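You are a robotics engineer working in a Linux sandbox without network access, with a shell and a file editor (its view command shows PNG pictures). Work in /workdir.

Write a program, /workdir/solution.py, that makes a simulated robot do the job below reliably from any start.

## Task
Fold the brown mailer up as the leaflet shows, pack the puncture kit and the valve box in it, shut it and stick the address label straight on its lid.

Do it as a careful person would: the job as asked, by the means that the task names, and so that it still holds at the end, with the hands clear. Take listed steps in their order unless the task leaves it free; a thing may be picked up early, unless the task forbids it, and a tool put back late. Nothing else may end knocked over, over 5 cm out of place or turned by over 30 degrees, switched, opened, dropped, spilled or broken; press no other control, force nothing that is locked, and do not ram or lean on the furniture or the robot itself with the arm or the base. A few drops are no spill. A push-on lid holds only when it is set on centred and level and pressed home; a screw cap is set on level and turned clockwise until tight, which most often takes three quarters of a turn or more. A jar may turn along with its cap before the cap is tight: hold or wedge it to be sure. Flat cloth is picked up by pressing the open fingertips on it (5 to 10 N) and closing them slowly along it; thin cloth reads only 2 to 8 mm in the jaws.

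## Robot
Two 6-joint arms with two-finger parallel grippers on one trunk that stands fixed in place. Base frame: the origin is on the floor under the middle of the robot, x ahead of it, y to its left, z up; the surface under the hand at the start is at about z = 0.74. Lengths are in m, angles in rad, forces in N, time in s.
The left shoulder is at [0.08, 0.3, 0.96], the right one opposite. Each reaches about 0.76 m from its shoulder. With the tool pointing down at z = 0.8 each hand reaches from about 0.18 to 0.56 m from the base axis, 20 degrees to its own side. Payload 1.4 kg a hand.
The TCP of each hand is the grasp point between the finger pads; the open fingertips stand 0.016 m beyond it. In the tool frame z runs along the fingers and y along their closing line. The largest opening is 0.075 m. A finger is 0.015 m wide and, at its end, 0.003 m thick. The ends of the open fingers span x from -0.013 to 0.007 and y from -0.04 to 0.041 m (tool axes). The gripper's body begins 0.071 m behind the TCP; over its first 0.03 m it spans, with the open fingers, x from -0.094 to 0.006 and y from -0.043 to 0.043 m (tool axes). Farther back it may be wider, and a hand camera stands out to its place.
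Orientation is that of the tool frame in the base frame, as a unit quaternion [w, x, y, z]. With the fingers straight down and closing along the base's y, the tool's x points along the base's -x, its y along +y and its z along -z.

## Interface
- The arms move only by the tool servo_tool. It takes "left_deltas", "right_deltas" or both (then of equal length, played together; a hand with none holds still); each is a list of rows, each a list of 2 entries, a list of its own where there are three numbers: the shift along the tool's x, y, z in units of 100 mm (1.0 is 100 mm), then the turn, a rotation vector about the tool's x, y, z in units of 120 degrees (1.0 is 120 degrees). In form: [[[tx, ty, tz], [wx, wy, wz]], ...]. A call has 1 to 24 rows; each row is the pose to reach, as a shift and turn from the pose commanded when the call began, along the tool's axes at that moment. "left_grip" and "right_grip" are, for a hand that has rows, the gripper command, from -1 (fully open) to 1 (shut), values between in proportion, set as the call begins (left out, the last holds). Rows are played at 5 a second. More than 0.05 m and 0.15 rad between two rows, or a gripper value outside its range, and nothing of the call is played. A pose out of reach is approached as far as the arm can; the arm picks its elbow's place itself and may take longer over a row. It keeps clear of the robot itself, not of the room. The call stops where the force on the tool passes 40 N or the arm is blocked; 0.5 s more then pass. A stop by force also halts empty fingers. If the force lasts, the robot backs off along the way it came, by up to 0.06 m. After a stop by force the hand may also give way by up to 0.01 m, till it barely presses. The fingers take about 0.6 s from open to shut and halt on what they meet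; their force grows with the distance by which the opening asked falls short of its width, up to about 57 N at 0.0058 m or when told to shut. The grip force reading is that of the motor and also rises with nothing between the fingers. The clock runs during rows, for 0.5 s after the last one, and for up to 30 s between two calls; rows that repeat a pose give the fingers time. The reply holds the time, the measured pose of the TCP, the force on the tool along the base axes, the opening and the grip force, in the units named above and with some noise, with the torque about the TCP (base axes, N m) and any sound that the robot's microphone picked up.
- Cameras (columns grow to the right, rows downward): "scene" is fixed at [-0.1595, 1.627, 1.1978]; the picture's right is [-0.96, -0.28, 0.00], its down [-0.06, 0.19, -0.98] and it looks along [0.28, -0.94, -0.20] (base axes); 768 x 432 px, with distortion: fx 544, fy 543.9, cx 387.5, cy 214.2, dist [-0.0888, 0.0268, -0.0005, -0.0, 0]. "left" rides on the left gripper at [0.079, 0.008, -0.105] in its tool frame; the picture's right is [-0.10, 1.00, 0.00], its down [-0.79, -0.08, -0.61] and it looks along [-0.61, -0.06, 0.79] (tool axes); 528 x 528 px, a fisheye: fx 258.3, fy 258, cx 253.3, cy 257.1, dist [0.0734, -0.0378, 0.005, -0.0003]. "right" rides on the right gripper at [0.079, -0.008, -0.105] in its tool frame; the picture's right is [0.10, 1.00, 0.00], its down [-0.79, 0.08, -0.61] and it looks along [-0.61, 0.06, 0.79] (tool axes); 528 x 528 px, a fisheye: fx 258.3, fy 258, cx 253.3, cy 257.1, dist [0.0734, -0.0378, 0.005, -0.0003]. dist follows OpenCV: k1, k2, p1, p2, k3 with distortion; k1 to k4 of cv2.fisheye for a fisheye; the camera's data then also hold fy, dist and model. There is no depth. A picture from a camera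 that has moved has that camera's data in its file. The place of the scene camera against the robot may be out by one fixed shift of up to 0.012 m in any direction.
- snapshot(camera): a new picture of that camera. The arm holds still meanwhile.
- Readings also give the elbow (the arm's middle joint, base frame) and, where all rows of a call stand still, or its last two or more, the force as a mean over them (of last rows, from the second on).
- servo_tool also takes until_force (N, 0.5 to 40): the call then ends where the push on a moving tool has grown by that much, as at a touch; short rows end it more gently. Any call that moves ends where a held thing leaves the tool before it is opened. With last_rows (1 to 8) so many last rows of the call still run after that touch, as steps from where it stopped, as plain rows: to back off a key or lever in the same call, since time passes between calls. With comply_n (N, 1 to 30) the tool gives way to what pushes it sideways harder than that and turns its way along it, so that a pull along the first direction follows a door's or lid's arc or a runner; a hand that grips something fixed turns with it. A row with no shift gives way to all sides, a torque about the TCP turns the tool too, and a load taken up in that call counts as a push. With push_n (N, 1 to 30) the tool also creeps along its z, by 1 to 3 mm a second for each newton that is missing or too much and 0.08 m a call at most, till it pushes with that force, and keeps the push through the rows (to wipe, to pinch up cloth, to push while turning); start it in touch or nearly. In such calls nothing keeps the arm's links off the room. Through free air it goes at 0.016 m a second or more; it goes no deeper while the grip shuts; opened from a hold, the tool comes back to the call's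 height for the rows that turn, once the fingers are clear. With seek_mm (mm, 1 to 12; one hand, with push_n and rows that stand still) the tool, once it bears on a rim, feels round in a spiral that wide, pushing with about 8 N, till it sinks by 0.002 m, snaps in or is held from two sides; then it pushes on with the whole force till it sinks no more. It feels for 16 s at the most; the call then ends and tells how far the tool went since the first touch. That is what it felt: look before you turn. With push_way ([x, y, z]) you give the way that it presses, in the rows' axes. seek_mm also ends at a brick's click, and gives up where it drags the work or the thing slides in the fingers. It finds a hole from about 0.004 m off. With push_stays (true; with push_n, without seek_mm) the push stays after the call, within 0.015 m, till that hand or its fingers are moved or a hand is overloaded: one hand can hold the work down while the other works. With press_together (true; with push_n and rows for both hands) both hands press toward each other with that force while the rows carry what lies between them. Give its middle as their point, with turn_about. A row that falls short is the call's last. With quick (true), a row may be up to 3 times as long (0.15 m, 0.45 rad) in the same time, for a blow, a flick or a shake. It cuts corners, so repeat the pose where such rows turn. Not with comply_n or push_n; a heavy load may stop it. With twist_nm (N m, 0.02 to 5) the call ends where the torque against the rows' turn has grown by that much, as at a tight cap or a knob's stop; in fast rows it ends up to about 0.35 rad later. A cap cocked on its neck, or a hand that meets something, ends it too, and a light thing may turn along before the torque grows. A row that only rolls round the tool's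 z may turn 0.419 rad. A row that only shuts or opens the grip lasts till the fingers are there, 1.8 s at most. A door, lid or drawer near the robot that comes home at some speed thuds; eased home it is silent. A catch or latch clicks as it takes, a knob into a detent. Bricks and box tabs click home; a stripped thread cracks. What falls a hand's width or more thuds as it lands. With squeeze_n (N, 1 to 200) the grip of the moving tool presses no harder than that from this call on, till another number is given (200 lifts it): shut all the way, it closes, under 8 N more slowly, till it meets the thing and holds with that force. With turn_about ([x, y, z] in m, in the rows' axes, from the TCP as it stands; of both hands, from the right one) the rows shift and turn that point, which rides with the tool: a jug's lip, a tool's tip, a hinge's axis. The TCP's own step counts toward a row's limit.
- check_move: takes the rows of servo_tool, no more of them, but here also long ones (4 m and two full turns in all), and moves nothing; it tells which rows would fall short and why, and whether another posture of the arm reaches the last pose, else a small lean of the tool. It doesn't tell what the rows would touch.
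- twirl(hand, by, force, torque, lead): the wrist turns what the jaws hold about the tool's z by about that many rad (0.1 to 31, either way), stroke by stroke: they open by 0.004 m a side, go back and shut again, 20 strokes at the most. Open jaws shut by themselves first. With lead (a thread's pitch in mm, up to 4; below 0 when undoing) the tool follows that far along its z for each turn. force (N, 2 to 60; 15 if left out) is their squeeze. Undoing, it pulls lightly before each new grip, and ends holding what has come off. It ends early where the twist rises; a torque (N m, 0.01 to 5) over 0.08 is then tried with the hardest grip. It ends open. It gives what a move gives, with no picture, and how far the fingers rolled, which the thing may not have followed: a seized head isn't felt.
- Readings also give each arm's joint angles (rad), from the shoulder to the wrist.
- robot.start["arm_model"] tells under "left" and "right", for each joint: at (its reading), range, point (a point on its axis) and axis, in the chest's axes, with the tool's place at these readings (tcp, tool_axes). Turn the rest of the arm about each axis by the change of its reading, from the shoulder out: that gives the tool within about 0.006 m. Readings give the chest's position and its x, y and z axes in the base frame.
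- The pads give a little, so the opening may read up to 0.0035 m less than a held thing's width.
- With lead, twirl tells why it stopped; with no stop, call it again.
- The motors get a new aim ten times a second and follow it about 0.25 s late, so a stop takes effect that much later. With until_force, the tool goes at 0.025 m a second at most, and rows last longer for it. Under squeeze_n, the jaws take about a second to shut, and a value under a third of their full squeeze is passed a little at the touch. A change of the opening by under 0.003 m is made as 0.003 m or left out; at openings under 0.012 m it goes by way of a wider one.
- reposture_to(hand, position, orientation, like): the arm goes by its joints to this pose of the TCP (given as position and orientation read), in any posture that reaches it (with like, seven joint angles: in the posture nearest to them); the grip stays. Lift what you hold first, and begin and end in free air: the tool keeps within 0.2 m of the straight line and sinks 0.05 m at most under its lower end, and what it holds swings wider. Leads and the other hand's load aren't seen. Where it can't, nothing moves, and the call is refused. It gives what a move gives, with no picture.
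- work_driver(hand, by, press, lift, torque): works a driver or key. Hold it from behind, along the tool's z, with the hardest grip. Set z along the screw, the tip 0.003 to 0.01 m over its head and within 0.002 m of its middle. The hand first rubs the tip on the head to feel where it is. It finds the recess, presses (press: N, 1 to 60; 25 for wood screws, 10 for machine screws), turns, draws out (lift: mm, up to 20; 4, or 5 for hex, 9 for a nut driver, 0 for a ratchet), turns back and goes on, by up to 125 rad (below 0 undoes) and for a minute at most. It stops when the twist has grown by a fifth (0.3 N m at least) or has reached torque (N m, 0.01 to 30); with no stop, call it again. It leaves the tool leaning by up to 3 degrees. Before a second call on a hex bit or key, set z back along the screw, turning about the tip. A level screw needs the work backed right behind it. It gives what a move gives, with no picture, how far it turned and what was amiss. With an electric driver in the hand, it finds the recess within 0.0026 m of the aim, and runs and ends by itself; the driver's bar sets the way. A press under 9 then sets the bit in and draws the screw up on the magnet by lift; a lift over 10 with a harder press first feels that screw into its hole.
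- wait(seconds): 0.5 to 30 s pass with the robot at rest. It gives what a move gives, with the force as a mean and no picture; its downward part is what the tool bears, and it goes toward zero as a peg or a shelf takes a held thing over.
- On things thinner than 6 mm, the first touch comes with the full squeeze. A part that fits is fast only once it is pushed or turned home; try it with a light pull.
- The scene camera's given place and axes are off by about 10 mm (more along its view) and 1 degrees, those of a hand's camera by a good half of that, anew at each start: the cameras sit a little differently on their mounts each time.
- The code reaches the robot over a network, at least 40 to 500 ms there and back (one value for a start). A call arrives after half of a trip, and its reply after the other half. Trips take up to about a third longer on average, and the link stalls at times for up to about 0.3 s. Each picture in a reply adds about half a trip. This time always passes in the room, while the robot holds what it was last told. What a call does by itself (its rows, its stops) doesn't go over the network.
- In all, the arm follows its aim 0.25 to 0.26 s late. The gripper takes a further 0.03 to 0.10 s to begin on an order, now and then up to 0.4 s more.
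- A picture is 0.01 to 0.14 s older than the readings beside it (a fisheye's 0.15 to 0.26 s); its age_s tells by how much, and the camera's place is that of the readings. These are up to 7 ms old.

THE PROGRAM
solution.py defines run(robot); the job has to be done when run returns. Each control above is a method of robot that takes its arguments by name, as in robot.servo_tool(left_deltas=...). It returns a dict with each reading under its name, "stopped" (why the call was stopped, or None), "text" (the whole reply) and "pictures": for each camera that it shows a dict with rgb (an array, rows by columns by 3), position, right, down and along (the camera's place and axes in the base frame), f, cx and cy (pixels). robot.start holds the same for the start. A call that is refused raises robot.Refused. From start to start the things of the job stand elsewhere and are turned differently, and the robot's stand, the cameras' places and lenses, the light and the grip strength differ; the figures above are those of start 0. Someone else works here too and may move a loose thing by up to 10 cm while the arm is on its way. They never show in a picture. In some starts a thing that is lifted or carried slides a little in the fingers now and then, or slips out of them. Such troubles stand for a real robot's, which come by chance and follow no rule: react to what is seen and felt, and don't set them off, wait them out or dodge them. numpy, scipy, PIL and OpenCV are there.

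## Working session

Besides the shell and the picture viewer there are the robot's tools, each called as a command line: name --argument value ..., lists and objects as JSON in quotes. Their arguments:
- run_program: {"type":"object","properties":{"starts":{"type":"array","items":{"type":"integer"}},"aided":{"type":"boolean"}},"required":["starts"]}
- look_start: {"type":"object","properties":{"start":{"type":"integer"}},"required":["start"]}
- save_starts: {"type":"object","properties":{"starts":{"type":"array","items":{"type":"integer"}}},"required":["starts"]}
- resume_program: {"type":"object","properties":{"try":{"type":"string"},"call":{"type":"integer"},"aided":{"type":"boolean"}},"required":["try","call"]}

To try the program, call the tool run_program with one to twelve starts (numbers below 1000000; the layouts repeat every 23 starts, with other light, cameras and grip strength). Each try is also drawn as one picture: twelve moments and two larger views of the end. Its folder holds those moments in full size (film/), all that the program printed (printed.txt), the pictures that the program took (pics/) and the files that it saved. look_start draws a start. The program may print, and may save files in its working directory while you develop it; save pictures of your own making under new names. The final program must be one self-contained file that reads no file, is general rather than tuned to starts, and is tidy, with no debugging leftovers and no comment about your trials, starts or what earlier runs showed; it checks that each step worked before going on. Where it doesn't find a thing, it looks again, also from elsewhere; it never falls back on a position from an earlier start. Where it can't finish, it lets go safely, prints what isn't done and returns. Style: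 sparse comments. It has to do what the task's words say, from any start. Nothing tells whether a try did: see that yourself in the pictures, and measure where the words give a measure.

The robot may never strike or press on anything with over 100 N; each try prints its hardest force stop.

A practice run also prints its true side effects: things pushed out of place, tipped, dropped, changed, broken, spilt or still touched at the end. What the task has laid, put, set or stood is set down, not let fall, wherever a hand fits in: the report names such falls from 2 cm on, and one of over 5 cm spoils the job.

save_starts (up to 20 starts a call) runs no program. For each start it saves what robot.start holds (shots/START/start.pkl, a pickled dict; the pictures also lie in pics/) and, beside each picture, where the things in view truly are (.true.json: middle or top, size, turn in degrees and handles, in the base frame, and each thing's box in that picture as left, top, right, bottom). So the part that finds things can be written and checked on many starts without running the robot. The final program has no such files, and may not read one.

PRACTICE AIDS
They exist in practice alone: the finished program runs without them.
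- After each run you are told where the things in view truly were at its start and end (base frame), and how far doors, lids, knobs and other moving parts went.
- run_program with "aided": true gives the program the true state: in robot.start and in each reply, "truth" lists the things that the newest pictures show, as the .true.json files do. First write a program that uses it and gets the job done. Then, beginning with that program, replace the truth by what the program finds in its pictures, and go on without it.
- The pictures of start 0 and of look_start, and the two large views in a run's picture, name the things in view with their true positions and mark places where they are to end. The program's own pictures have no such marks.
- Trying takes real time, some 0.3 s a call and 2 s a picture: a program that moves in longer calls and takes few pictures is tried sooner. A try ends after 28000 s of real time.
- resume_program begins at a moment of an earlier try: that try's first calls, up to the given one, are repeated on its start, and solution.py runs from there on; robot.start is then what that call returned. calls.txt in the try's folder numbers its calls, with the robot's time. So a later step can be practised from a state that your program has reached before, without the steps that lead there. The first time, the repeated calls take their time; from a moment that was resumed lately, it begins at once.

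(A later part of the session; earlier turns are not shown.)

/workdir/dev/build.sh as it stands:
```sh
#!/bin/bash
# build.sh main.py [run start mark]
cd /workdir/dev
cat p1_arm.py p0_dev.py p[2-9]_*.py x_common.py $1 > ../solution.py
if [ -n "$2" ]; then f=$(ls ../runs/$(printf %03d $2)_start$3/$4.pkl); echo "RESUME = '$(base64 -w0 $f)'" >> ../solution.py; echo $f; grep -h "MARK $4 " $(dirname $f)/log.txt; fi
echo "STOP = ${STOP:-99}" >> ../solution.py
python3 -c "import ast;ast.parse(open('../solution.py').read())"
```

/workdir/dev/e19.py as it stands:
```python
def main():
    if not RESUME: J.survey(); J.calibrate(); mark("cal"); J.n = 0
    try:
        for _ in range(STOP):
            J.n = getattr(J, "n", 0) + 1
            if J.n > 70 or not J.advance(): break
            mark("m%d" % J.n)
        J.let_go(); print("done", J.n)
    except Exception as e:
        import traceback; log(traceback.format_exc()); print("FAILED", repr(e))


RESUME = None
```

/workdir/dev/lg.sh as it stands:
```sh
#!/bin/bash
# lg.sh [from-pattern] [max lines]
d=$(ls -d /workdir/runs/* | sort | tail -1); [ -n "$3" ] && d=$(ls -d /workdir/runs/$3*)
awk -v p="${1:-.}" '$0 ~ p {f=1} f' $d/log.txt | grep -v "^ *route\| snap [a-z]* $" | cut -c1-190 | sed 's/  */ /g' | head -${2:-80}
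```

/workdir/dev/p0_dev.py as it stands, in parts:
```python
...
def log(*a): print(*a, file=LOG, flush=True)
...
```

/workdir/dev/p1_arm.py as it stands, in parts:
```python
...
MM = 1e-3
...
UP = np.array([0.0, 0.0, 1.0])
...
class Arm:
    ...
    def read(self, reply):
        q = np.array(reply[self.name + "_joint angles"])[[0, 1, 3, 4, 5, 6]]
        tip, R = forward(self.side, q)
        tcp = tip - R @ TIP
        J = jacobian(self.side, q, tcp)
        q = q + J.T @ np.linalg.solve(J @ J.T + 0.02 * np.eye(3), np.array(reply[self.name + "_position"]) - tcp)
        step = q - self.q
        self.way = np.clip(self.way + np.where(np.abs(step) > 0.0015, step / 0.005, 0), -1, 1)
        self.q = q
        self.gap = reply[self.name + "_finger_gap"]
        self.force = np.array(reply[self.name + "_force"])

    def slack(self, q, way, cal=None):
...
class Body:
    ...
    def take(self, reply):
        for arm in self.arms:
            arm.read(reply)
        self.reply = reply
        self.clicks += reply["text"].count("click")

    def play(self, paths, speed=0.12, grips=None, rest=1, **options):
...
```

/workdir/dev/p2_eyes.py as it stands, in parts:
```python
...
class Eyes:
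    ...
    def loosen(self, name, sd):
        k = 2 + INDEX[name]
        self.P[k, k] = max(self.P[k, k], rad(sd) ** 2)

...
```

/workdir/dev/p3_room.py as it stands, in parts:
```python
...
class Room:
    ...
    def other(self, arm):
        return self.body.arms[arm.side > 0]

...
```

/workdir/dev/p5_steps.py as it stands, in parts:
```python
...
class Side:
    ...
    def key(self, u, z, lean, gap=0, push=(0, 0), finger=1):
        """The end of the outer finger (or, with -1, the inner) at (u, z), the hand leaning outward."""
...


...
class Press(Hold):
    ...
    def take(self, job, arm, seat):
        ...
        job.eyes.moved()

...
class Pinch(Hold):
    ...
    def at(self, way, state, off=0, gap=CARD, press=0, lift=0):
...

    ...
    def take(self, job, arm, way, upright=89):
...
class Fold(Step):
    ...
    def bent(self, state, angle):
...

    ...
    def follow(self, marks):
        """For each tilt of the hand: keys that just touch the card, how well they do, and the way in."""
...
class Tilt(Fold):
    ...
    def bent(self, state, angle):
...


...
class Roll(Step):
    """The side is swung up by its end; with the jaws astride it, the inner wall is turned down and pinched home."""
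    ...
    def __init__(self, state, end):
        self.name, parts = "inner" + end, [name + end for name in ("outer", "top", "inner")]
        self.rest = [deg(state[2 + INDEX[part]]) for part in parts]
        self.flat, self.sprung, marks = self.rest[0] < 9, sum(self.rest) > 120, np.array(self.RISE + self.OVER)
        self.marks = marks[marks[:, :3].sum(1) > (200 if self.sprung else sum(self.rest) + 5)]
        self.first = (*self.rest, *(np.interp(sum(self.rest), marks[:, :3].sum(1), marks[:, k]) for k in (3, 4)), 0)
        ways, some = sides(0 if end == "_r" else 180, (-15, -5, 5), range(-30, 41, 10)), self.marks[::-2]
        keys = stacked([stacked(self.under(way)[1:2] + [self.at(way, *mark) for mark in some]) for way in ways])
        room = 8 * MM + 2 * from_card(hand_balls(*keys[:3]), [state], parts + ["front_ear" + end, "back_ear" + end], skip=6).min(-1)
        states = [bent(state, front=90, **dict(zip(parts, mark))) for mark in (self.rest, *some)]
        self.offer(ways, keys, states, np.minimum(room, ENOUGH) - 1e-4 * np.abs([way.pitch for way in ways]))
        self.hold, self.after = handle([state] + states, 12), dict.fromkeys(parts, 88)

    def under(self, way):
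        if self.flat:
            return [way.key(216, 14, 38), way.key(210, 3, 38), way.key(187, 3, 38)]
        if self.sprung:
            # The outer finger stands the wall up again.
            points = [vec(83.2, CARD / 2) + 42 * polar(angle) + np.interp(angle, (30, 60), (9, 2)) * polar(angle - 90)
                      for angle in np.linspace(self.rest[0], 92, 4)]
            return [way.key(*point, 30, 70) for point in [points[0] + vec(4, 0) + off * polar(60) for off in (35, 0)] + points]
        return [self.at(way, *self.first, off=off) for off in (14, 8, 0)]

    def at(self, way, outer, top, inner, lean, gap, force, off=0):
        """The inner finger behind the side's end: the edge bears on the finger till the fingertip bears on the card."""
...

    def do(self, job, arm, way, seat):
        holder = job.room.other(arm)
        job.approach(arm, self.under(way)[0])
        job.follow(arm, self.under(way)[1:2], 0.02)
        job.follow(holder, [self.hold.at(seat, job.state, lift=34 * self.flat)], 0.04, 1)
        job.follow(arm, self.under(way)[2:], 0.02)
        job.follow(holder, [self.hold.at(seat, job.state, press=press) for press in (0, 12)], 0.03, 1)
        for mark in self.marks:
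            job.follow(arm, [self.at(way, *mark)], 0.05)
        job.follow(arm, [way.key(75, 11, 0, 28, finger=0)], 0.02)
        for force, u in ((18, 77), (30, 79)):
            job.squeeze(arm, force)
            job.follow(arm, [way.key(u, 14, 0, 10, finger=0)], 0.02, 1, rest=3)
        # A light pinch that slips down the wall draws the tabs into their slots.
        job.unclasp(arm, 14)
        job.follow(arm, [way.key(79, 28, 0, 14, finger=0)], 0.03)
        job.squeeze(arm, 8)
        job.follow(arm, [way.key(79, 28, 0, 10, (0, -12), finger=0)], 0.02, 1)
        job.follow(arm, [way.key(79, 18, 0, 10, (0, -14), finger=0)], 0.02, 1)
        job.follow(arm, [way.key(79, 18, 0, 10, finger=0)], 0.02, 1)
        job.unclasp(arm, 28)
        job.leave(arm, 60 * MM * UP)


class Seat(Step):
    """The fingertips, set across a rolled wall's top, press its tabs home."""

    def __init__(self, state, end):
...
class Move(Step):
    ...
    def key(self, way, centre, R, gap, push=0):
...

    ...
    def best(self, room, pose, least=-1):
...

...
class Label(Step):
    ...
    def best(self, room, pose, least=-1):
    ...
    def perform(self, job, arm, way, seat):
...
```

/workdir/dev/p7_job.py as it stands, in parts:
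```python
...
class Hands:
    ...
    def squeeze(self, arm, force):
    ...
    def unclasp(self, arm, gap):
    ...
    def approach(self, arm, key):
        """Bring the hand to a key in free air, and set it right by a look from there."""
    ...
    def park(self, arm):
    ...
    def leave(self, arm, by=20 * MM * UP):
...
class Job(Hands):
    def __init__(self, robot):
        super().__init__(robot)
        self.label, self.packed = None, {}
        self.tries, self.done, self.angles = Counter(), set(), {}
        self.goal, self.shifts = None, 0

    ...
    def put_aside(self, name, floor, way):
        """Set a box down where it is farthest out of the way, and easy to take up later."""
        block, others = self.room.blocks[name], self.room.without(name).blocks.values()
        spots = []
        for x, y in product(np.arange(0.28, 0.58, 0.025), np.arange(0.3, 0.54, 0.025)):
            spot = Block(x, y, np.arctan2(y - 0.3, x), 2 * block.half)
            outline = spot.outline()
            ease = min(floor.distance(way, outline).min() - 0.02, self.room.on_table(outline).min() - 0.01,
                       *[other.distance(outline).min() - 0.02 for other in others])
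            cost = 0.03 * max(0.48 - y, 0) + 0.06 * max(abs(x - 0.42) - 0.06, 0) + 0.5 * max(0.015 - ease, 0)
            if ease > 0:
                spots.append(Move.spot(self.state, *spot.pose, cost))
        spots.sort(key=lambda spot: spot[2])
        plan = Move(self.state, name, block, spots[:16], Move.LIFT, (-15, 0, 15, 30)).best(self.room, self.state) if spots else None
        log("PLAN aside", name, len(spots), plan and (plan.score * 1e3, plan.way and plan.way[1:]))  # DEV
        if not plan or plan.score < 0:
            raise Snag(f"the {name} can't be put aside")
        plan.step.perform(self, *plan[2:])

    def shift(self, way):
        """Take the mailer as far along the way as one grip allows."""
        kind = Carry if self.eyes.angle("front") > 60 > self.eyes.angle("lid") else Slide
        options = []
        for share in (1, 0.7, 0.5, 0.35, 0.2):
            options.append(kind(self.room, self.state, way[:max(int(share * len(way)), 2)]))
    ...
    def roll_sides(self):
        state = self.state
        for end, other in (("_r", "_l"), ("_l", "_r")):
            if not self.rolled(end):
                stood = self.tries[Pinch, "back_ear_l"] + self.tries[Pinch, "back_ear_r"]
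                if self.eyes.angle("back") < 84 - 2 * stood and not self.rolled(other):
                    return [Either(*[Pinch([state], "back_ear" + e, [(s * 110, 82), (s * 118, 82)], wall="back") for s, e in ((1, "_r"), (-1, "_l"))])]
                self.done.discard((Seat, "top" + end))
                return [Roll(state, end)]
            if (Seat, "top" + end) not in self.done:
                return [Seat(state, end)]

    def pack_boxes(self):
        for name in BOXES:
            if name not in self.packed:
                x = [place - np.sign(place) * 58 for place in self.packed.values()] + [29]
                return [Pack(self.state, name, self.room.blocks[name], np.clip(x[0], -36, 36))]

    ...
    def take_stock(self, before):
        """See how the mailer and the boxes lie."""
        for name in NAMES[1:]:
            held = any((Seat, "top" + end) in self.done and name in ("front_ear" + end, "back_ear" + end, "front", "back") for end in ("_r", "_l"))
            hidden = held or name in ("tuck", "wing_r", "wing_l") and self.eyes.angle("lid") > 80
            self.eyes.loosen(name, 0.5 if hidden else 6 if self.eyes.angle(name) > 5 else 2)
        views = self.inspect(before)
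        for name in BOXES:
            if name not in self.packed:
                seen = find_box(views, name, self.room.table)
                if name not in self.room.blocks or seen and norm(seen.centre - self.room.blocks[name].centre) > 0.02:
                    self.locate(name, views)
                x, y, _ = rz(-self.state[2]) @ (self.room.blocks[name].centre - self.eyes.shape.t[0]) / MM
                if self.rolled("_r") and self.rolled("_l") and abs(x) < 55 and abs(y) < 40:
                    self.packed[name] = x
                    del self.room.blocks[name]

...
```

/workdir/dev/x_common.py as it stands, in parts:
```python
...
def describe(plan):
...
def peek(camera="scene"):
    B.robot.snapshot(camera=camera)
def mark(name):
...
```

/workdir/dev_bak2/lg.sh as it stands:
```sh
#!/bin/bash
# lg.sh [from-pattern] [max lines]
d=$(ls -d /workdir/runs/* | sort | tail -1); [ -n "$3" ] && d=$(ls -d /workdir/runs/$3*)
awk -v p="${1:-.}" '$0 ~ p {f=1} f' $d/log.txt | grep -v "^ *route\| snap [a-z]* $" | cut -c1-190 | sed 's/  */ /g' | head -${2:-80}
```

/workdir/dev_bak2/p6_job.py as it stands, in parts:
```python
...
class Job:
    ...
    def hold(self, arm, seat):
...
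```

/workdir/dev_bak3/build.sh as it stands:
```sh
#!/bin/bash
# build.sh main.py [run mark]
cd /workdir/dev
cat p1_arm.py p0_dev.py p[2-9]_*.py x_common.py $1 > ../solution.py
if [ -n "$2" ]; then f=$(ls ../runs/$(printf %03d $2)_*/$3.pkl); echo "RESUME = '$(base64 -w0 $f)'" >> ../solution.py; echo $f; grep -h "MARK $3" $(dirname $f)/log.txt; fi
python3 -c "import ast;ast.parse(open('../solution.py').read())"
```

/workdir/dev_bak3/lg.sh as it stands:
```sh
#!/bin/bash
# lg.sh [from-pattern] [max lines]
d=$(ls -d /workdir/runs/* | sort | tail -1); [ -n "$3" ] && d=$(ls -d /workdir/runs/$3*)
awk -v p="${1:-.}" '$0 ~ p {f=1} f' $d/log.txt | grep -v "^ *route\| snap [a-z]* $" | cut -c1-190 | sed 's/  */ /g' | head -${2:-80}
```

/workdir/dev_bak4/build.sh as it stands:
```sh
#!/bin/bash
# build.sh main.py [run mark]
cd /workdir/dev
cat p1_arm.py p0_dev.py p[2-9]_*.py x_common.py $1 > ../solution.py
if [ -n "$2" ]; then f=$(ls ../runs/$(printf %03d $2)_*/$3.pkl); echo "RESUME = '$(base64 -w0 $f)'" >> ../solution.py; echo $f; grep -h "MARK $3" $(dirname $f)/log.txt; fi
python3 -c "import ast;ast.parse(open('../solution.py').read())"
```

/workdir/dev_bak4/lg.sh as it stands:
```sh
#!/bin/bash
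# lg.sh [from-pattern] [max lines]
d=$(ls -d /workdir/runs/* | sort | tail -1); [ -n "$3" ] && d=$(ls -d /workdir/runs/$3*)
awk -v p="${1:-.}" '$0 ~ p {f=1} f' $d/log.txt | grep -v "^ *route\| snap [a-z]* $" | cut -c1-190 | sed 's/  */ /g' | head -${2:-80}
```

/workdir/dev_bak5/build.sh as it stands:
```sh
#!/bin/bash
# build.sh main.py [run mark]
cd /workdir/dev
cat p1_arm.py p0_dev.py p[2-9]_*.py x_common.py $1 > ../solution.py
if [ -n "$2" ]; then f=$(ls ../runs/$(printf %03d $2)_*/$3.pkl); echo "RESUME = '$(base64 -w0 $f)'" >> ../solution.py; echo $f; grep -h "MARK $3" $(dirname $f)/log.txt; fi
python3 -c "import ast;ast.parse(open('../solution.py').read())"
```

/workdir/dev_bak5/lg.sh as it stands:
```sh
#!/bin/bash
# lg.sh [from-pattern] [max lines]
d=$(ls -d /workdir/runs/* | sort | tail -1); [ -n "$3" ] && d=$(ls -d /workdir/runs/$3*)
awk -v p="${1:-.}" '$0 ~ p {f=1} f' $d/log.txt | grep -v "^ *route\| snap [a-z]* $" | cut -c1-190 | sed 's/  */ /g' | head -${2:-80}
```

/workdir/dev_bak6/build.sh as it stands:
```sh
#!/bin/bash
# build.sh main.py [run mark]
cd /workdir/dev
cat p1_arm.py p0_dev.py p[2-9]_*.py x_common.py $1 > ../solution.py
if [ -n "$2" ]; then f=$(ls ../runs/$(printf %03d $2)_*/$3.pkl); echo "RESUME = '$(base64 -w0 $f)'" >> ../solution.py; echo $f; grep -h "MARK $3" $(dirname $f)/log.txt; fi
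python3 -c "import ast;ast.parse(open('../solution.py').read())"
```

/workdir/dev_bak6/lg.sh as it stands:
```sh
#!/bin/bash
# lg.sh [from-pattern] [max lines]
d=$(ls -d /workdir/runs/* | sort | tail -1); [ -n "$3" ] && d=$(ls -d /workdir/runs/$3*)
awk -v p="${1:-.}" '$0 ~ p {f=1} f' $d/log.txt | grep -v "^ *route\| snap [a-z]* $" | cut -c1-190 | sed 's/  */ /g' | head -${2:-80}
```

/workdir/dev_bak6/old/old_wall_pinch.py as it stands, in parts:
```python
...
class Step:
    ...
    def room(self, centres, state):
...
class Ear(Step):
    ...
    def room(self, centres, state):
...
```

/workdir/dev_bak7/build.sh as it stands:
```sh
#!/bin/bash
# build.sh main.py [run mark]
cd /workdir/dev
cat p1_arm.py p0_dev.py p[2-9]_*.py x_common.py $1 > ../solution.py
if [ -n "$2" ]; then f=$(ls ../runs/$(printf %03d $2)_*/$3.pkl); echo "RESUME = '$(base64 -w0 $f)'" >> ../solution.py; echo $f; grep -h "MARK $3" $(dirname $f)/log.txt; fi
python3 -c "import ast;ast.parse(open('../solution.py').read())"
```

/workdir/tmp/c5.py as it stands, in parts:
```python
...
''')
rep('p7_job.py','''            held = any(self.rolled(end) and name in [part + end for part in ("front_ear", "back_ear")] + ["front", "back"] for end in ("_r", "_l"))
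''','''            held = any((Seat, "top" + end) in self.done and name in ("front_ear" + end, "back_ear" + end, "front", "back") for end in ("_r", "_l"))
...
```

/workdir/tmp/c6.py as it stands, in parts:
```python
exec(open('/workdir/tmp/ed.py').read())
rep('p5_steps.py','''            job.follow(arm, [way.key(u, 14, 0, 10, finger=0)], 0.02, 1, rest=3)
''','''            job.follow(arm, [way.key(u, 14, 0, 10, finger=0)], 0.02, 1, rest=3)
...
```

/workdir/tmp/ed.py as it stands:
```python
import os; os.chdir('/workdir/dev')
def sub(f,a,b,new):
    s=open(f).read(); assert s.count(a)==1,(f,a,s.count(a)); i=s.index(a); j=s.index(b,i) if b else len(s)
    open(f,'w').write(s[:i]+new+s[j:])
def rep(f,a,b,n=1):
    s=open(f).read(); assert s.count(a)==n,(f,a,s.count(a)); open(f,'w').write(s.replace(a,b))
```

```bash
cd /workdir/runs; for d in $(grep -l "click," */log.txt); do echo "== $d"; grep -B3 -A1 "heard: .*click" $d | cut -c1-170 | sed 's/  */ /g' | grep -v "route\|snap" | head -12; done 2>/dev/null | tail -90; grep -h "heard" */log.txt | sort | uniq -c
```

```text
== 051_start13/log.txt
293 l [78.2 -9.5 70.3] e [-0.8 -1.5 0.3] F [-2. -1. 0.] g 0.0/41 
294 l [79.8 -8.4 60.9] e [ 0.8 -0.4 2.9] F [ 1. -0. 2.] g 0.0/40 top_r=78 inner_r=101
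295 l [81.2 -7.4 61.4] e [2.2 0.6 3.4] F [ 0. -0. 9.] g 0.0/40 top_r=80 inner_r=99 back=88
 !! None ['heard: click, click']
296 l [82.2 -6.7 61.7] e [3.2 1.3 3.7] F [ 1. -1. 15.] g 0.0/41 top_r=86 inner_r=93
== 052_start13/log.txt
 fit 120 off [-8.5 3.5] 1.5 {'back_ear_l': (87, 90), 'outer_l': (87, 90)}
346 l [-77.4 -8. 68.2] e [ 1.6 -0. -1.8] F [1. 1. 1.] g 0.0/44 
347 l [-77.3 -7.4 61.1] e [1.7 0.6 3.1] F [0. 0. 4.] g 0.0/45 top_l=81 inner_l=98 back=89
 !! None ['heard: click, click']
348 l [-76. -6.5 78.2] e [3. 1.5 0.2] F [-1. 0. -1.] g 0.0/45 mailer=(401, 85, 741, -85, 0)
== 067_start5/log.txt
474 r [80.9 -9.3 16.1] e [ 1.9 0.5 -0.9] F [-1. 1. 0.] g 13.7/0 inner_r=101.1 top_r=78.0
475 r [79.8 -8.7 27. ] e [ 0.8 1.1 -4. ] F [-0. -1. -1.] g 13.7/0 inner_r=100.5 top_r=78.6
476 r [81. -9. 27.2] e [ 2. 0.8 -3.8] F [-2. 1. 0.] g 9.0/26 inner_r=100.0 top_r=80.4
 !! None ['heard: click, click']
477 r [77.9 -6.2 31.3] e [-1.1 3.6 0.3] F [-2. 1. 10.] g 9.0/26 mailer=(422, 156, 741, -92, 0)
      3    !! None ['heard: click, click']
```

```bash
cd /workdir/runs; ls -d 05[0-9]* 06*; for d in 05[3-9]*_start13 062*; do echo "== $d"; grep -h "top_[rl]=\(6[5-9]\|[789][0-9]\)\|!!" $d/log.txt | cut -c1-170 | sed 's/  */ /g' | sed 's/ e \[[^]]*\]//' | tail -22; done 2>/dev/null | tail -90
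```

```text
050_start13
051_start13
052_start13
053_start13
054_start13
055_start13
056_start13
057_start6
058_start6
059_start13
060_start0
060_start1
060_start2
060_start3
060_start4
060_start5
060_start6
060_start7
060_start8
060_start9
061_start0
061_start3
061_start5
061_start8
062_start0
062_start3
062_start5
062_start8
063_start5
064_start5
065_start5
066_start5
067_start5
== 053_start13
354 l [-75.7 -5.4 60.1] F [ 2. -1. 24.] g 0.0/45 mailer=(401, 85, 742, -85, 0) top_l=83 inner_l=96
355 l [-80. -7.6 79.3] F [ 0. -0. -1.] g 0.0/44 mailer=(401, 85, 741, -85, 0) top_l=84 inner_l=95
== 054_start13
== 055_start13
== 056_start13
 !! stopped in row 4 (right hand): the held thing left the tool; the commanded pose is now the measured one ['stopped in row 4 (right hand): the held thing left the too
== 059_start13
== 062_start0
 !! None ['right hand out of reach, approached as far as the arm can: row 4 (row 4: the arm would meet the other arm; short by 0.009 m and 0.0 rad)']
 !! None ['right hand out of reach, approached as far as the arm can: row 4 (row 4: the arm would meet the other arm; short by 0.014 m and 0.0 rad)']
 !! None ['right hand out of reach, approached as far as the arm can: row 4 (row 4: the arm would meet the other arm; short by 0.017 m and 0.0 rad)']
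 !! None ['right hand out of reach, approached as far as the arm can: row 4 (row 4: the arm would meet the other arm; short by 0.019 m and 0.0 rad)']
 !! None ['right hand out of reach, approached as far as the arm can: row 4 (row 4: the arm would meet the other arm; short by 0.015 m and 0.0 rad)']
 !! None ['right hand out of reach, approached as far as the arm can: row 4 (row 4: the arm would meet the other arm; short by 0.017 m and 0.0 rad)']
 !! None ['right hand out of reach, approached as far as the arm can: row 4 (row 4: the arm would meet the other arm; short by 0.018 m and 0.0 rad)']
 !! None ['right hand out of reach, approached as far as the arm can: row 4 (row 4: the arm would meet the other arm; short by 0.018 m and 0.0 rad)']
 !! None ['right hand out of reach, approached as far as the arm can: row 4 (row 4: the arm would meet the other arm; short by 0.014 m and 0.0 rad)']
 !! None ['right hand out of reach, approached as far as the arm can: row 4 (row 4: the arm would meet the other arm; short by 0.016 m and 0.0 rad)']
 !! None ['right hand out of reach, approached as far as the arm can: row 4 (row 4: the arm would meet the other arm; short by 0.017 m and 0.0 rad)']
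 !! None ['right hand out of reach, approached as far as the arm can: row 4 (row 4: the arm would meet the other arm; short by 0.019 m and 0.0 rad)']
 !! None ['right hand out of reach, approached as far as the arm can: row 4 (row 4: the arm would meet the other arm; short by 0.019 m and 0.0 rad)']
 !! None ['right hand out of reach, approached as far as the arm can: row 4 (row 4: the arm would meet the other arm; short by 0.023 m and 0.0 rad)']
 !! None ['right hand out of reach, approached as far as the arm can: row 4 (row 4: the arm would meet the other arm; short by 0.022 m and 0.0 rad)']
 !! None ['right hand out of reach, approached as far as the arm can: row 4 (row 4: the arm would meet the other arm; short by 0.018 m and 0.0 rad)']
 !! None ['right hand out of reach, approached as far as the arm can: row 4 (row 4: the arm would meet the other arm; short by 0.023 m and 0.0 rad)']
 !! None ['right hand out of reach, approached as far as the arm can: row 4 (row 4: the arm would meet the other arm; short by 0.014 m and 0.0 rad)']
 !! None ['right hand out of reach, approached as far as the arm can: row 4 (row 4: the arm would meet the other arm; short by 0.021 m and 0.0 rad)']
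 !! None ['right hand out of reach, approached as far as the arm can: row 4 (row 4: the arm would meet the other arm; short by 0.017 m and 0.0 rad)']
 !! None ["left hand out of reach, approached as far as the arm can: row 20 (row 20: the arm would meet the robot's body; short by 0.004 m and 0.017 rad)"]
 !! None ["left hand out of reach, approached as far as the arm can: row 1 (row 1: the arm would meet the robot's body; short by 0.004 m and 0.017 rad)"]
== 062_start3
== 062_start5
440 r [61.6 10.8 46.5] F [ 1. -1. 3.] g 58.0/0 top_r=77 inner_r=31 outer_r=88 back_ear_r=93 front_ear_r=89 back=82
441 r [71.7 10.9 26.7] F [ 2. -1. 1.] g 47.0/1 mailer=(402, 88, 741, -107, 0) inner_r=75 top_r=76 back_ear_r=89
444 r [69.8 11.3 18.3] F [ 2. -1. 2.] g 26.3/0 w[0.2 1.5 0.3] inner_r=85 outer_r=88 top_r=74 front_ear_r=89
445 r [76.7 11.3 17.3] F [3. 0. 3.] g 8.8/25 mailer=(402, 88, 741, -108, 0) inner_r=110 outer_r=90 top_r=70 back_ear_r=90 front_ear_r=90
447 r [77.3 12.2 17.9] F [-2. -0. -2.] g 8.6/36 inner_r=111 top_r=69
450 r [77. 12.4 18.1] F [-1. 0. -1.] g 27.7/0 mailer=(401, 88, 742, -108, 0) outer_r=89 inner_r=101 top_r=66 back_ear_r=89
 !! stopped in row 14 (left hand): the held thing left the tool; the commanded pose is now the measured one ['stopped in row 14 (left hand): the held thing left the too
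== 062_start8
```

```bash
cd /workdir/dev; cat > e20.py <<'EOF'
def main():
    job = J
    st = bent(job.state, outer_r=0, top_r=0, inner_r=0)
    step = Roll(st, "_r")
    plan = step.best(job.room, job.state)
    arm, way, seat = plan[2:]
    log("PLAN", arm.name, describe(plan))
    holder = job.room.other(arm)
    job.park(arm)
    step.hold.take(job, holder, seat)
    job.follow(holder, [step.hold.at(seat, job.state, press=press) for press in (0, 12)], 0.03, 1)
    job.approach(arm, way.key(79, 75, 0, 30, finger=0))
    job.follow(arm, [way.key(79, 22, 0, 30, finger=0)], 0.04)
    mark("astride")
    job.squeeze(arm, 30)
    job.follow(arm, [way.key(79, 22, 0, 10, finger=0)], 0.02, 1, rest=3)
    for gap in (10.5, 9.5, 8.5):
        log("gap", gap)
        job.unclasp(arm, gap)
        job.follow(arm, [way.key(79, 22, 0, gap, finger=0)], 0.02, rest=3)
        job.follow(arm, [way.key(79, 16, 0, gap, (0, -4), finger=0)], 0.02)
        job.follow(arm, [way.key(79, 10, 0, gap, (0, -8), finger=0)], 0.02)
        job.follow(arm, [way.key(79, 10, 0, gap, (0, -14), finger=0)], 0.02)
        job.follow(arm, [way.key(79, 14, 0, gap, finger=0)], 0.02)
        job.unclasp(arm, 14)
        job.follow(arm, [way.key(79, 26, 0, 14, finger=0)], 0.02)
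    job.unclasp(arm, 28)
    job.leave(arm, 60 * MM * UP)

RESUME = None
EOF
./build.sh e20.py 66 5 m19
```

```text
../runs/066_start5/m19.pkl
MARK m19 484
```

resume_program --try "066_start5" --call 484 --aided true

```text
start 5: the program ran to its end; ended at 1290 s after 42 calls; force stops 0; side effects: spares box front is still touched; picture: runs/068_start5/film.png
truly, at the start (base frame, m): brown mailer middle [0.301, 0.09, 0.741], turned -167.0 degrees; puncture kit middle [0.268, 0.28, 0.748], turned 99.0 degrees; brown mailer inside top [0.302, 0.086, 0.743], turned -167.0 degrees; valve box middle [0.468, 0.365, 0.748], turned 43.0 degrees; address label middle [0.409, -0.286, 0.815], turned -63.0 degrees; brown mailer right back ear middle [0.217, -0.02, 0.741], turned to 0.0 degrees (shut 90.0, open 0.0); brown mailer front wall middle [0.281, 0.177, 0.741], turned to 0.0 degrees (shut 90.0, open 0.0); brown mailer back wall middle [0.321, 0.003, 0.741], turned to -0.0 degrees (shut 90.0, open 0.0); brown mailer left front ear middle [0.386, 0.2, 0.741], turned to -0.0 degrees (shut 90.0, open 0.0); brown mailer right lid wing middle [0.252, -0.104, 0.741], turned to 0.0 degrees (shut 90.0, open 0.0); brown mailer lid middle [0.341, -0.082, 0.741], turned to -0.0 degrees (shut 90.0, open 0.0); brown mailer right outer wall middle [0.193, 0.065, 0.741], turned to 0.0 degrees (shut 90.0, open 0.0); brown mailer left outer wall middle [0.409, 0.116, 0.741], turned to 0.0 degrees (shut 90.0, open 0.0); brown mailer right wall top middle [0.163, 0.058, 0.741], turned to -0.0 degrees (shut 90.0, open 0.0); brown mailer left wall top middle [0.439, 0.123, 0.741], turned to 0.0 degrees (shut 90.0, open 0.0); brown mailer right inner wall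 middle [0.133, 0.051, 0.741], turned to -0.0 degrees (shut 90.0, open 0.0)
truly, at the end (base frame, m): brown mailer middle [0.421, 0.155, 0.742], turned -92.0 degrees; puncture kit middle [0.387, 0.496, 0.748], turned -152.0 degrees; brown mailer inside top [0.425, 0.155, 0.743], turned -92.0 degrees; valve box middle [0.48, 0.443, 0.748], turned 16.0 degrees; address label middle [0.409, -0.286, 0.815], turned -63.0 degrees; brown mailer front wall middle [0.36, 0.157, 0.769], turned to 89.6 degrees (shut 90.0, open 0.0); brown mailer right wall top middle [0.418, 0.075, 0.797], turned to 81.1 degrees (shut 90.0, open 0.0); brown mailer left front ear middle [0.39, 0.236, 0.768], turned to 90.9 degrees (shut 90.0, open 0.0); brown mailer right inner wall middle [0.418, 0.079, 0.771], turned to 98.0 degrees (shut 90.0, open 0.0); brown mailer right outer wall middle [0.418, 0.072, 0.769], turned to 89.5 degrees (shut 90.0, open 0.0); brown mailer right front ear middle [0.384, 0.076, 0.768], turned to 89.5 degrees (shut 90.0, open 0.0); brown mailer right lid wing middle [0.48, 0.06, 0.858], turned to 0.0 degrees (shut 90.0, open 0.0); brown mailer right back ear middle [0.453, 0.074, 0.768], turned to 89.5 degrees (shut 90.0, open 0.0); brown mailer lid middle [0.484, 0.153, 0.857], turned to 0.3 degrees (shut 90.0, open 0.0); brown mailer left back ear middle [0.459, 0.235, 0.768], turned to 86.9 degrees (shut 90.0, open 0.0); brown mailer left outer wall middle [0.426, 0.266, 0.742], turned to 0.6 degrees (shut 90.0, open 0.0)
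truly, parts that move: brown mailer right back ear turns from 90 (shut) to 0 (open) degrees: 0 at the start, 0 to 90.1 on the way, 89.5 at the end; brown mailer front wall turns from 90 (shut) to 0 (open) degrees: 0 at the start, 0 to 91.4 on the way, 89.6 at the end; brown mailer back wall turns from 90 (shut) to 0 (open) degrees: -0 at the start, -0 to 91.5 on the way, 89.2 at the end; brown mailer left front ear turns from 90 (shut) to 0 (open) degrees: -0 at the start, -0 to 91 on the way, 90.9 at the end; brown mailer right lid wing turns from 90 (shut) to 0 (open) degrees: 0 at the start, 0 to 0 on the way, 0 at the end; brown mailer lid turns from 90 (shut) to 0 (open) degrees: -0 at the start, -0 to 0.3 on the way, 0.3 at the end; brown mailer right outer wall turns from 90 (shut) to 0 (open) degrees: 0 at the start, 0 to 90.5 on the way, 89.5 at the end; brown mailer left outer wall turns from 90 (shut) to 0 (open) degrees: 0 at the start, 0 to 0.6 on the way, 0.6 at the end
```

```bash
cd /workdir/dev; ./lg.sh "PLAN" 70 068
```

```text
PLAN right [1, -15, 20] seat [(0, -88), 1, -45]
485 r [ 502.4 -133.1 227.8] e [-2.1 2.4 -2.2] F [-0. -1. -1.] g 27.7/0 top_r=69.7
486 l [ -1.5 -63.4 68.2] e [-1.5 -0. -0. ] F [-1. 0. 1.] g 35.6/0 
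 fit 0.89 [65] off [-2.4 5.2] 0.3 {'front_ear_r': (83, 90), 'back_ear_r': (95, 90), 'top_r': (88, 70), 'inner_r': (91, 108)}
488 l [ -1.4 -62.4 68.3] e [-1.4 1. 0.1] F [0. 1. 0.] g 35.6/0 
489 l [ -1. -61.9 26.7] e [-1. 0.2 -1.5] F [0. 0. 0.] g 35.6/0 
490 l [ -0.8 -62.9 25.6] e [-0.8 -0.7 -2.6] F [0. 0. 1.] g 2.5/18 mailer=(422, 155, 742, -92, 0) front=88
491 l [ -0.3 -62.3 26.3] e [-0.3 -0.4 -1.9] F [ 0. -2. 1.] g 2.5/19 front=89
492 l [ 1.3 -60.5 27.8] e [ 1.3 1.4 -0.4] F [-1. 1. 12.] g 2.5/18 inner_r=107.7
493 r [78.7 -7.5 78.3] e [-0.3 1.8 1.2] F [ 3. -2. -1.] g 30.8/0 inner_r=107.3
 fit 0.87 [160] off [-1.4 3.8] 0.2 {'front_ear_r': (86, 90), 'back_ear_r': (95, 90), 'top_r': (86, 70), 'inner_r': (93, 107)}
495 r [79.2 -7.5 75. ] e [ 0.2 1.8 -2. ] F [-4. 1. -0.] g 30.8/0 
496 r [80. -7.8 75.6] e [ 1. 1.5 -1.4] F [ 1. 0. -0.] g 30.8/0 
497 r [79.6 -9. 24.4] e [0.6 0.4 0.3] F [-0. 1. 0.] g 30.8/0 inner_r=107.0
MARK astride 497
498 r [79.7 -9.3 21.8] e [ 0.7 0.1 -2.2] F [1. 1. 1.] g 8.6/34 inner_r=110.1 top_r=70.0
499 r [79.7 -9.3 21.8] e [ 0.7 0.1 -2.2] F [ 1. -1. 2.] g 8.6/35 
gap 10.5
500 r [79.5 -9.1 21.8] e [ 0.5 0.2 -2.2] F [-0. 1. 1.] g 10.6/1 inner_r=109.0 top_r=69.5
501 r [79.5 -9.2 21.7] e [ 0.5 0.1 -2.3] F [-0. 1. 0.] g 10.6/0 
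502 r [78.8 -9.6 13.4] e [-0.2 -0.2 -4.6] F [-1. 0. 1.] g 10.6/1 
503 r [ 78. -10.8 5.9] e [-1. -1.4 -6.1] F [-0. 0. 6.] g 11.0/2 mailer=(422, 155, 741, -92, 0)
504 r [76.7 -9.9 7.3] e [-2.3 -0.6 -4.8] F [-1. 2. 16.] g 11.0/1 
505 r [ 80.2 -11.4 7.4] e [ 1.2 -2.1 -8.6] F [ 2. -0. 0.] g 10.8/3 mailer=(422, 155, 742, -92, 1) front=90
506 r [ 79.1 -10.2 11.7] e [ 0.1 -0.9 -4.4] F [ 0. 0. -1.] g 13.9/0 mailer=(422, 155, 742, -92, 0) front=89 inner_r=108.6
507 r [ 79.1 -10.3 23.6] e [ 0.1 -1. -4.5] F [ 0. -0. -0.] g 13.9/0 
gap 9.5
508 r [ 80.6 -10.7 23.1] e [ 1.6 -1.4 -4.9] F [ 4. -2. -0.] g 11.0/7 mailer=(422, 154, 742, -92, 0) inner_r=107.5
 !! stopped in row 3 (right hand): the held thing left the tool; the commanded pose is now the measured one ['stopped in row 3 (right hand): the held thing left the tool; the commanded pos
509 l [ 0.2 -61.1 27.7] e [ 1.5 1. -0.5] F [ 1. 0. 12.] g 2.5/19 
509 r [ 80.7 -10.1 24.1] e [ 1.7 -0.8 -4. ] F [-1. 2. -2.] g 9.4/4 mailer=(422, 155, 742, -92, 0) inner_r=110.1 top_r=69.9
510 r [ 80.9 -10.2 22.9] e [ 1.9 -0.9 -1.2] F [-2. 1. 2.] g 9.4/5 mailer=(422, 155, 741, -92, 0) inner_r=106.5 top_r=73.7
511 r [80.2 -9.2 21.8] e [1.2 0.2 3.7] F [-1. 0. 7.] g 9.4/5 inner_r=100.4 top_r=79.9
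 !! None ['heard: click, click']
512 r [78.8 -8.3 10. ] e [-0.2 1.1 -2. ] F [ 1. -2. 8.] g 9.5/5 inner_r=99.7 top_r=80.6
513 r [77.7 -7.7 8. ] e [-1.3 1.6 -4.1] F [-1. 1. 14.] g 9.4/4 
514 r [ 80.7 -10.8 7.4] e [ 1.7 -1.4 -8.7] F [ 1. -1. -4.] g 9.4/5 mailer=(422, 155, 744, -92, 3) front=91
515 r [78.6 -8.6 11.9] e [-0.4 0.8 -4.1] F [ 1. -0. -2.] g 14.2/0 mailer=(422, 155, 743, -92, 2) inner_r=98.4 outer_l=1
516 r [79.7 -9.5 23.6] e [ 0.7 -0.1 -4.5] F [ 0. 0. -1.] g 14.2/0 mailer=(422, 155, 743, -92, 1)
gap 8.5
517 r [80.6 -9.5 24. ] e [ 1.6 -0.2 -4.1] F [-2. 2. 2.] g 8.8/30 inner_r=99.1 top_r=81.3
518 r [80.9 -9.8 23.3] e [ 1.9 -0.4 -0.7] F [-2. 1. 2.] g 8.8/30 mailer=(421, 155, 743, -92, 1)
519 r [79.3 -8.9 22.8] e [0.3 0.5 4.7] F [-1. 2. 8.] g 8.8/30 mailer=(422, 155, 741, -92, 0) front=90
520 r [78.4 -8.1 23.7] e [-0.6 1.3 11.7] F [ 2. -2. 14.] g 8.8/30 mailer=(421, 155, 741, -92, 0)
521 r [77.1 -7. 25.6] e [-1.9 2.4 13.6] F [ 1. 1. 22.] g 8.8/30 
522 r [80. -8.9 22.1] e [1. 0.5 6.1] F [ 2. -0. -1.] g 8.8/31 mailer=(422, 155, 741, -92, 0)
523 r [79.9 -8.7 22.1] e [0.9 0.6 6.1] F [ 2. -0. -0.] g 13.9/0 mailer=(422, 155, 742, -92, 0) inner_r=98.0
524 r [79.8 -8.7 25.1] e [ 0.8 0.6 -3. ] F [ 0. 1. -1.] g 13.9/0 mailer=(421, 155, 742, -92, 0)
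525 r [79.6 -8.5 25.9] e [ 0.6 0.8 -2.1] F [ 1. -0. -0.] g 27.9/0 
526 r [80. -8. 84.7] e [ 1. 1.4 -3.4] F [ 0. 0. -2.] g 27.9/0 
```

```bash
cd /workdir/dev; grep -n "snapshot" -B6 -A14 p2_eyes.py | head -60; cat > /tmp/e.py <<'EOF'
exec(open('/workdir/tmp/ed.py').read())
f='p5_steps.py'
rep(f,'''        self.marks = marks[marks[:, :3].sum(1) > (200 if self.sprung else sum(self.rest) + 5)]
''','''        self.marks = marks[marks[:, :3].sum(1) > (250 if sum(self.rest) > 250 else 200 if self.sprung else sum(self.rest) + 5)]
''')
rep(f,'''        if self.sprung:
            # The outer''','''        if sum(self.rest) > 250:
            return [way.key(78, z, 0, 30, finger=0) for z in (75, 60, 30)]
        if self.sprung:
            # The outer''')
rep(f,'''        holder = job.room.other(arm)
        job.approach(arm, self.under(way)[0])''','''        holder, clicks = job.room.other(arm), job.body.clicks
        job.approach(arm, self.under(way)[0])''')
sub(f,"        # A light pinch that slips","        job.unclasp(arm, 28)",'''        # A light pinch that slips down the wall draws the tabs into their slots.
        gap = arm.gap / MM + 0.9
        for attempt in range(4):
            if job.body.clicks > clicks:
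                break
            if attempt:
                job.unclasp(arm, 14)
                job.follow(arm, [way.key(79, 24, 0, 14, finger=0)], 0.03)
            job.unclasp(arm, gap)
            squeeze = arm.squeeze
            for z, force in ((14, 4), (10, 9), (12, 0)):
                job.follow(arm, [way.key(79, z, 0, gap, (0, -force), finger=0)], 0.02)
            gap += 0.3 if squeeze > 10 else -0.3
''')
rep('p1_arm.py','''        self.gap = reply[self.name + "_finger_gap"]
        self.force = np.array(reply[self.name + "_force"])
''','''        self.gap, self.squeeze = reply[self.name + "_finger_gap"], reply[self.name + "_grasp_force"]
        self.force = np.array(reply[self.name + "_force"])  # DEV
''')
f='p7_job.py'
rep(f,"self.tries, self.done, self.angles = Counter(), set(), {}","self.tries, self.done, self.clicked, self.angles = Counter(), set(), set(), {}")
rep(f,'''        try:
            step.perform(self, *plan[2:])
        except Snag:
            for name in step.after:
                self.eyes.loosen(name, 30)
            raise
''','''        clicks = self.body.clicks
        try:
            step.perform(self, *plan[2:])
        except Snag:
            for name in step.after:
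                self.eyes.loosen(name, 30)
            raise
        finally:
            if self.body.clicks > clicks and isinstance(step, (Roll, Seat)):
                self.clicked.add(step.name[-2:])
''')
sub(f,'''                self.done.discard((Seat, "top" + end))''',"    def pack_boxes",'''                self.clicked.discard(end)
            elif (Seat, "top" + end) not in self.done:
                return [Seat(state, end)]
            elif end in self.clicked or self.tries[Roll, "inner" + end] > 3:
                continue
            self.done.discard((Seat, "top" + end))
            return [Roll(state, end)]

''')
rep(f,'''held = any((Seat, "top" + end) in self.done and name in ("front_ear" + end, "back_ear" + end, "front", "back") for end in ("_r", "_l"))''','''held = any(name in ("front_ear" + end, "back_ear" + end, "front", "back") for end in self.clicked)''')
EOF
python3 /tmp/e.py; grep -n "def roll_sides" -A18 p7_job.py; grep -n "\.force" *.py | grep -v "self.force" | head
```

```text
357-
358-    def angle(self, name):
359-        return deg(self.x[2 + INDEX[name]])
360-
361-    def view(self, arm, cargo=False):
362-        """A new picture; what the hands carry is masked out unless that is to be seen."""
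363:        picture = self.body.robot.snapshot(camera=arm.name)["pictures"][arm.name]
364-        view = self.place(arm, View(picture, self.lens[arm].white))
365-        for holder in self.body.arms:
366-            if holder.cargo is not None and not cargo:
367-                view.paint(view.clear, holder.tip + 1.1 * holder.cargo @ holder.pose[1].T)
368-        record(self, view, picture)  # DEV
369-        return view
370-
371-    def place(self, arm, view):
372-        """Give a view its true pose, and mask what the arms hide."""
373-        R = view.R @ arm.mount[1].T
374-        view.arm, view.way, view.gap, view.load = arm, arm.way.copy(), arm.gap, arm.load
375-        view.q = inverse(arm.side, view.p - R @ arm.mount[0], R)
376-        view.p, view.R = self.camera(view, arm.cal, np.zeros(6))
377-        centres = np.vstack([balls(a.side, inverse(a.side, *a.pose), a.gap) for a in self.body.arms])
280:    def roll_sides(self):
281-        state = self.state
282-        for end, other in (("_r", "_l"), ("_l", "_r")):
283-            if not self.rolled(end):
284-                stood = self.tries[Pinch, "back_ear_l"] + self.tries[Pinch, "back_ear_r"]
285-                if self.eyes.angle("back") < 84 - 2 * stood and not self.rolled(other):
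286-                    return [Either(*[Pinch([state], "back_ear" + e, [(s * 110, 82), (s * 118, 82)], wall="back") for s, e in ((1, "_r"), (-1, "_l"))])]
287-                self.clicked.discard(end)
288-            elif (Seat, "top" + end) not in self.done:
289-                return [Seat(state, end)]
290-            elif end in self.clicked or self.tries[Roll, "inner" + end] > 3:
291-                continue
292-            self.done.discard((Seat, "top" + end))
293-            return [Roll(state, end)]
294-
295-    def pack_boxes(self):
296-        for name in BOXES:
297-            if name not in self.packed:
298-                x = [place - np.sign(place) * 58 for place in self.packed.values()] + [29]
p0_dev.py:18:        log(CALLS[0], arm.name[0], RM.T @ (p - [E.x[0], E.x[1], TABLE]) * 1e3, "e", RM.T @ (p - arm.aim[0]) * 1e3, "F", np.round(RM.T @ arm.force), "g %.1f/%.0f" % (arm.gap * 1e3, r[arm.name + "_grasp_force"]), ("w" + str(deg(RM.T @ rotvec(R @ arm.aim[1].T)))) if norm(rotvec(R @ arm.aim[1].T)) > 0.025 else "", angles(r) if arm is arms[-1] else "")
p0_dev.py:19:        REC.append((CALLS[0], arm.name, inverse(arm.side, *arm.command), arm.q.copy(), arm.way.copy(), arm.lead.copy(), arm.push.copy(), arm.force.copy()))
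```

```bash
cd /workdir/dev; cat > /tmp/e.py <<'EOF'
exec(open('/workdir/tmp/ed.py').read())
f='p7_job.py'
sub(f,'''                self.clicked.discard(end)''',"    def pack_boxes",'''                self.clicked.discard(end)
                return [Roll(state, end)]
            if (Seat, "top" + end) not in self.done:
                return [Seat(state, end)]
            if end not in self.clicked and self.tries[Roll, "inner" + end] < 4:
                return [Roll(state, end)]

''')
rep('p5_steps.py','''        holder, clicks = job.room.other(arm), job.body.clicks
''','''        holder, clicks = job.room.other(arm), job.body.clicks
        job.done.discard((Seat, "top" + self.name[-2:]))
''')
rep('p1_arm.py','''        self.reply = reply
        self.clicks += reply["text"].count("click")
''','''        self.reply = self.hear(reply)

    def hear(self, reply):
        self.clicks += reply.get("text", "").count("click")
        return reply
''')
rep('p2_eyes.py','''self.body.robot.snapshot(camera=arm.name)["pictures"]''','''self.body.hear(self.body.robot.snapshot(camera=arm.name))["pictures"]''')
rep('x_common.py','''    B.robot.snapshot(camera=camera)''','''    B.hear(B.robot.snapshot(camera=camera))''')
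rep('e19.py','''    try:
        for _''','''    J.clicked = getattr(J, "clicked", set())
    try:
        for _''')
EOF
python3 /tmp/e.py; ./build.sh e19.py 66 5 m18
```

```text
../runs/066_start5/m18.pkl
MARK m18 442
```

resume_program --try "066_start5" --call 442 --aided true

```text
start 5: the program ran to its end; ended at 2161 s after 436 calls; force stops 0; side effects: none; picture: runs/069_start5/film.png
truly, at the start (base frame, m): brown mailer middle [0.301, 0.09, 0.741], turned -167.0 degrees; puncture kit middle [0.268, 0.28, 0.748], turned 99.0 degrees; brown mailer inside top [0.302, 0.086, 0.743], turned -167.0 degrees; valve box middle [0.468, 0.365, 0.748], turned 43.0 degrees; address label middle [0.409, -0.286, 0.815], turned -63.0 degrees; brown mailer right back ear middle [0.217, -0.02, 0.741], turned to 0.0 degrees (shut 90.0, open 0.0); brown mailer front wall middle [0.281, 0.177, 0.741], turned to 0.0 degrees (shut 90.0, open 0.0); brown mailer back wall middle [0.321, 0.003, 0.741], turned to -0.0 degrees (shut 90.0, open 0.0); brown mailer left front ear middle [0.386, 0.2, 0.741], turned to -0.0 degrees (shut 90.0, open 0.0); brown mailer right lid wing middle [0.252, -0.104, 0.741], turned to 0.0 degrees (shut 90.0, open 0.0); brown mailer lid middle [0.341, -0.082, 0.741], turned to -0.0 degrees (shut 90.0, open 0.0); brown mailer right outer wall middle [0.193, 0.065, 0.741], turned to 0.0 degrees (shut 90.0, open 0.0); brown mailer left outer wall middle [0.409, 0.116, 0.741], turned to 0.0 degrees (shut 90.0, open 0.0); brown mailer right wall top middle [0.163, 0.058, 0.741], turned to -0.0 degrees (shut 90.0, open 0.0); brown mailer left wall top middle [0.439, 0.123, 0.741], turned to 0.0 degrees (shut 90.0, open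 0.0); brown mailer right inner wall middle [0.133, 0.051, 0.741], turned to -0.0 degrees (shut 90.0, open 0.0)
truly, at the end (base frame, m): brown mailer middle [0.332, 0.007, 0.741], turned -66.0 degrees; puncture kit middle [0.34, -0.022, 0.751], turned -156.0 degrees; brown mailer inside top [0.335, 0.008, 0.743], turned -66.0 degrees; valve box middle [0.318, 0.035, 0.751], turned 24.0 degrees; address label middle [0.409, -0.286, 0.815], turned -63.0 degrees; brown mailer tuck flap middle [0.315, -0.001, 0.904], turned to 58.6 degrees (shut 90.0, open 0.0); brown mailer right lid wing middle [0.374, -0.054, 0.842], turned to 87.8 degrees (shut 90.0, open 0.0); brown mailer lid middle [0.361, 0.02, 0.85], turned to 26.4 degrees (shut 90.0, open 0.0); brown mailer front wall middle [0.275, -0.019, 0.769], turned to 89.6 degrees (shut 90.0, open 0.0); brown mailer left lid wing middle [0.315, 0.077, 0.842], turned to 93.7 degrees (shut 90.0, open 0.0); brown mailer right wall top middle [0.365, -0.066, 0.796], turned to 92.5 degrees (shut 90.0, open 0.0); brown mailer right front ear middle [0.333, -0.081, 0.768], turned to 89.5 degrees (shut 90.0, open 0.0); brown mailer right inner wall middle [0.363, -0.063, 0.769], turned to 86.7 degrees (shut 90.0, open 0.0); brown mailer left wall top middle [0.298, 0.08, 0.797], turned to 81.6 degrees (shut 90.0, open 0.0); brown mailer right outer wall middle [0.366, -0.069, 0.769], turned to 89.5 degrees (shut 90.0, open 0.0); label feeder middle [0.432, -0.274, 0.777], turned -63.0 degrees
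truly, parts that move: brown mailer right back ear turns from 90 (shut) to 0 (open) degrees: 0 at the start, 0 to 90.1 on the way, 89.6 at the end; brown mailer front wall turns from 90 (shut) to 0 (open) degrees: 0 at the start, 0 to 90.5 on the way, 89.6 at the end; brown mailer back wall turns from 90 (shut) to 0 (open) degrees: -0 at the start, -0 to 91.5 on the way, 91.1 at the end; brown mailer left front ear turns from 90 (shut) to 0 (open) degrees: -0 at the start, -0 to 91 on the way, 89.5 at the end; brown mailer right lid wing turns from 90 (shut) to 0 (open) degrees: 0 at the start, 0 to 147.8 on the way, 87.8 at the end; brown mailer lid turns from 90 (shut) to 0 (open) degrees: -0 at the start, -2 to 50.7 on the way, 26.4 at the end; brown mailer right outer wall turns from 90 (shut) to 0 (open) degrees: 0 at the start, 0 to 90.5 on the way, 89.5 at the end; brown mailer left outer wall turns from 90 (shut) to 0 (open) degrees: 0 at the start, 0 to 90.5 on the way, 89.6 at the end
trying again: snag the mailer can't be shifted
trying again: snag the mailer can't be shifted
trying again: snag the mailer can't be shifted
trying again: snag the mailer can't be shifted
trying again: snag the mailer can't be shifted
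trying again: snag the mailer can't be shifted
trying again: snag the mailer can't be shifted
trying again: snag the mailer can't be shifted
FAILED GiveUp("the step 'roll inner_r' doesn't come off")
```

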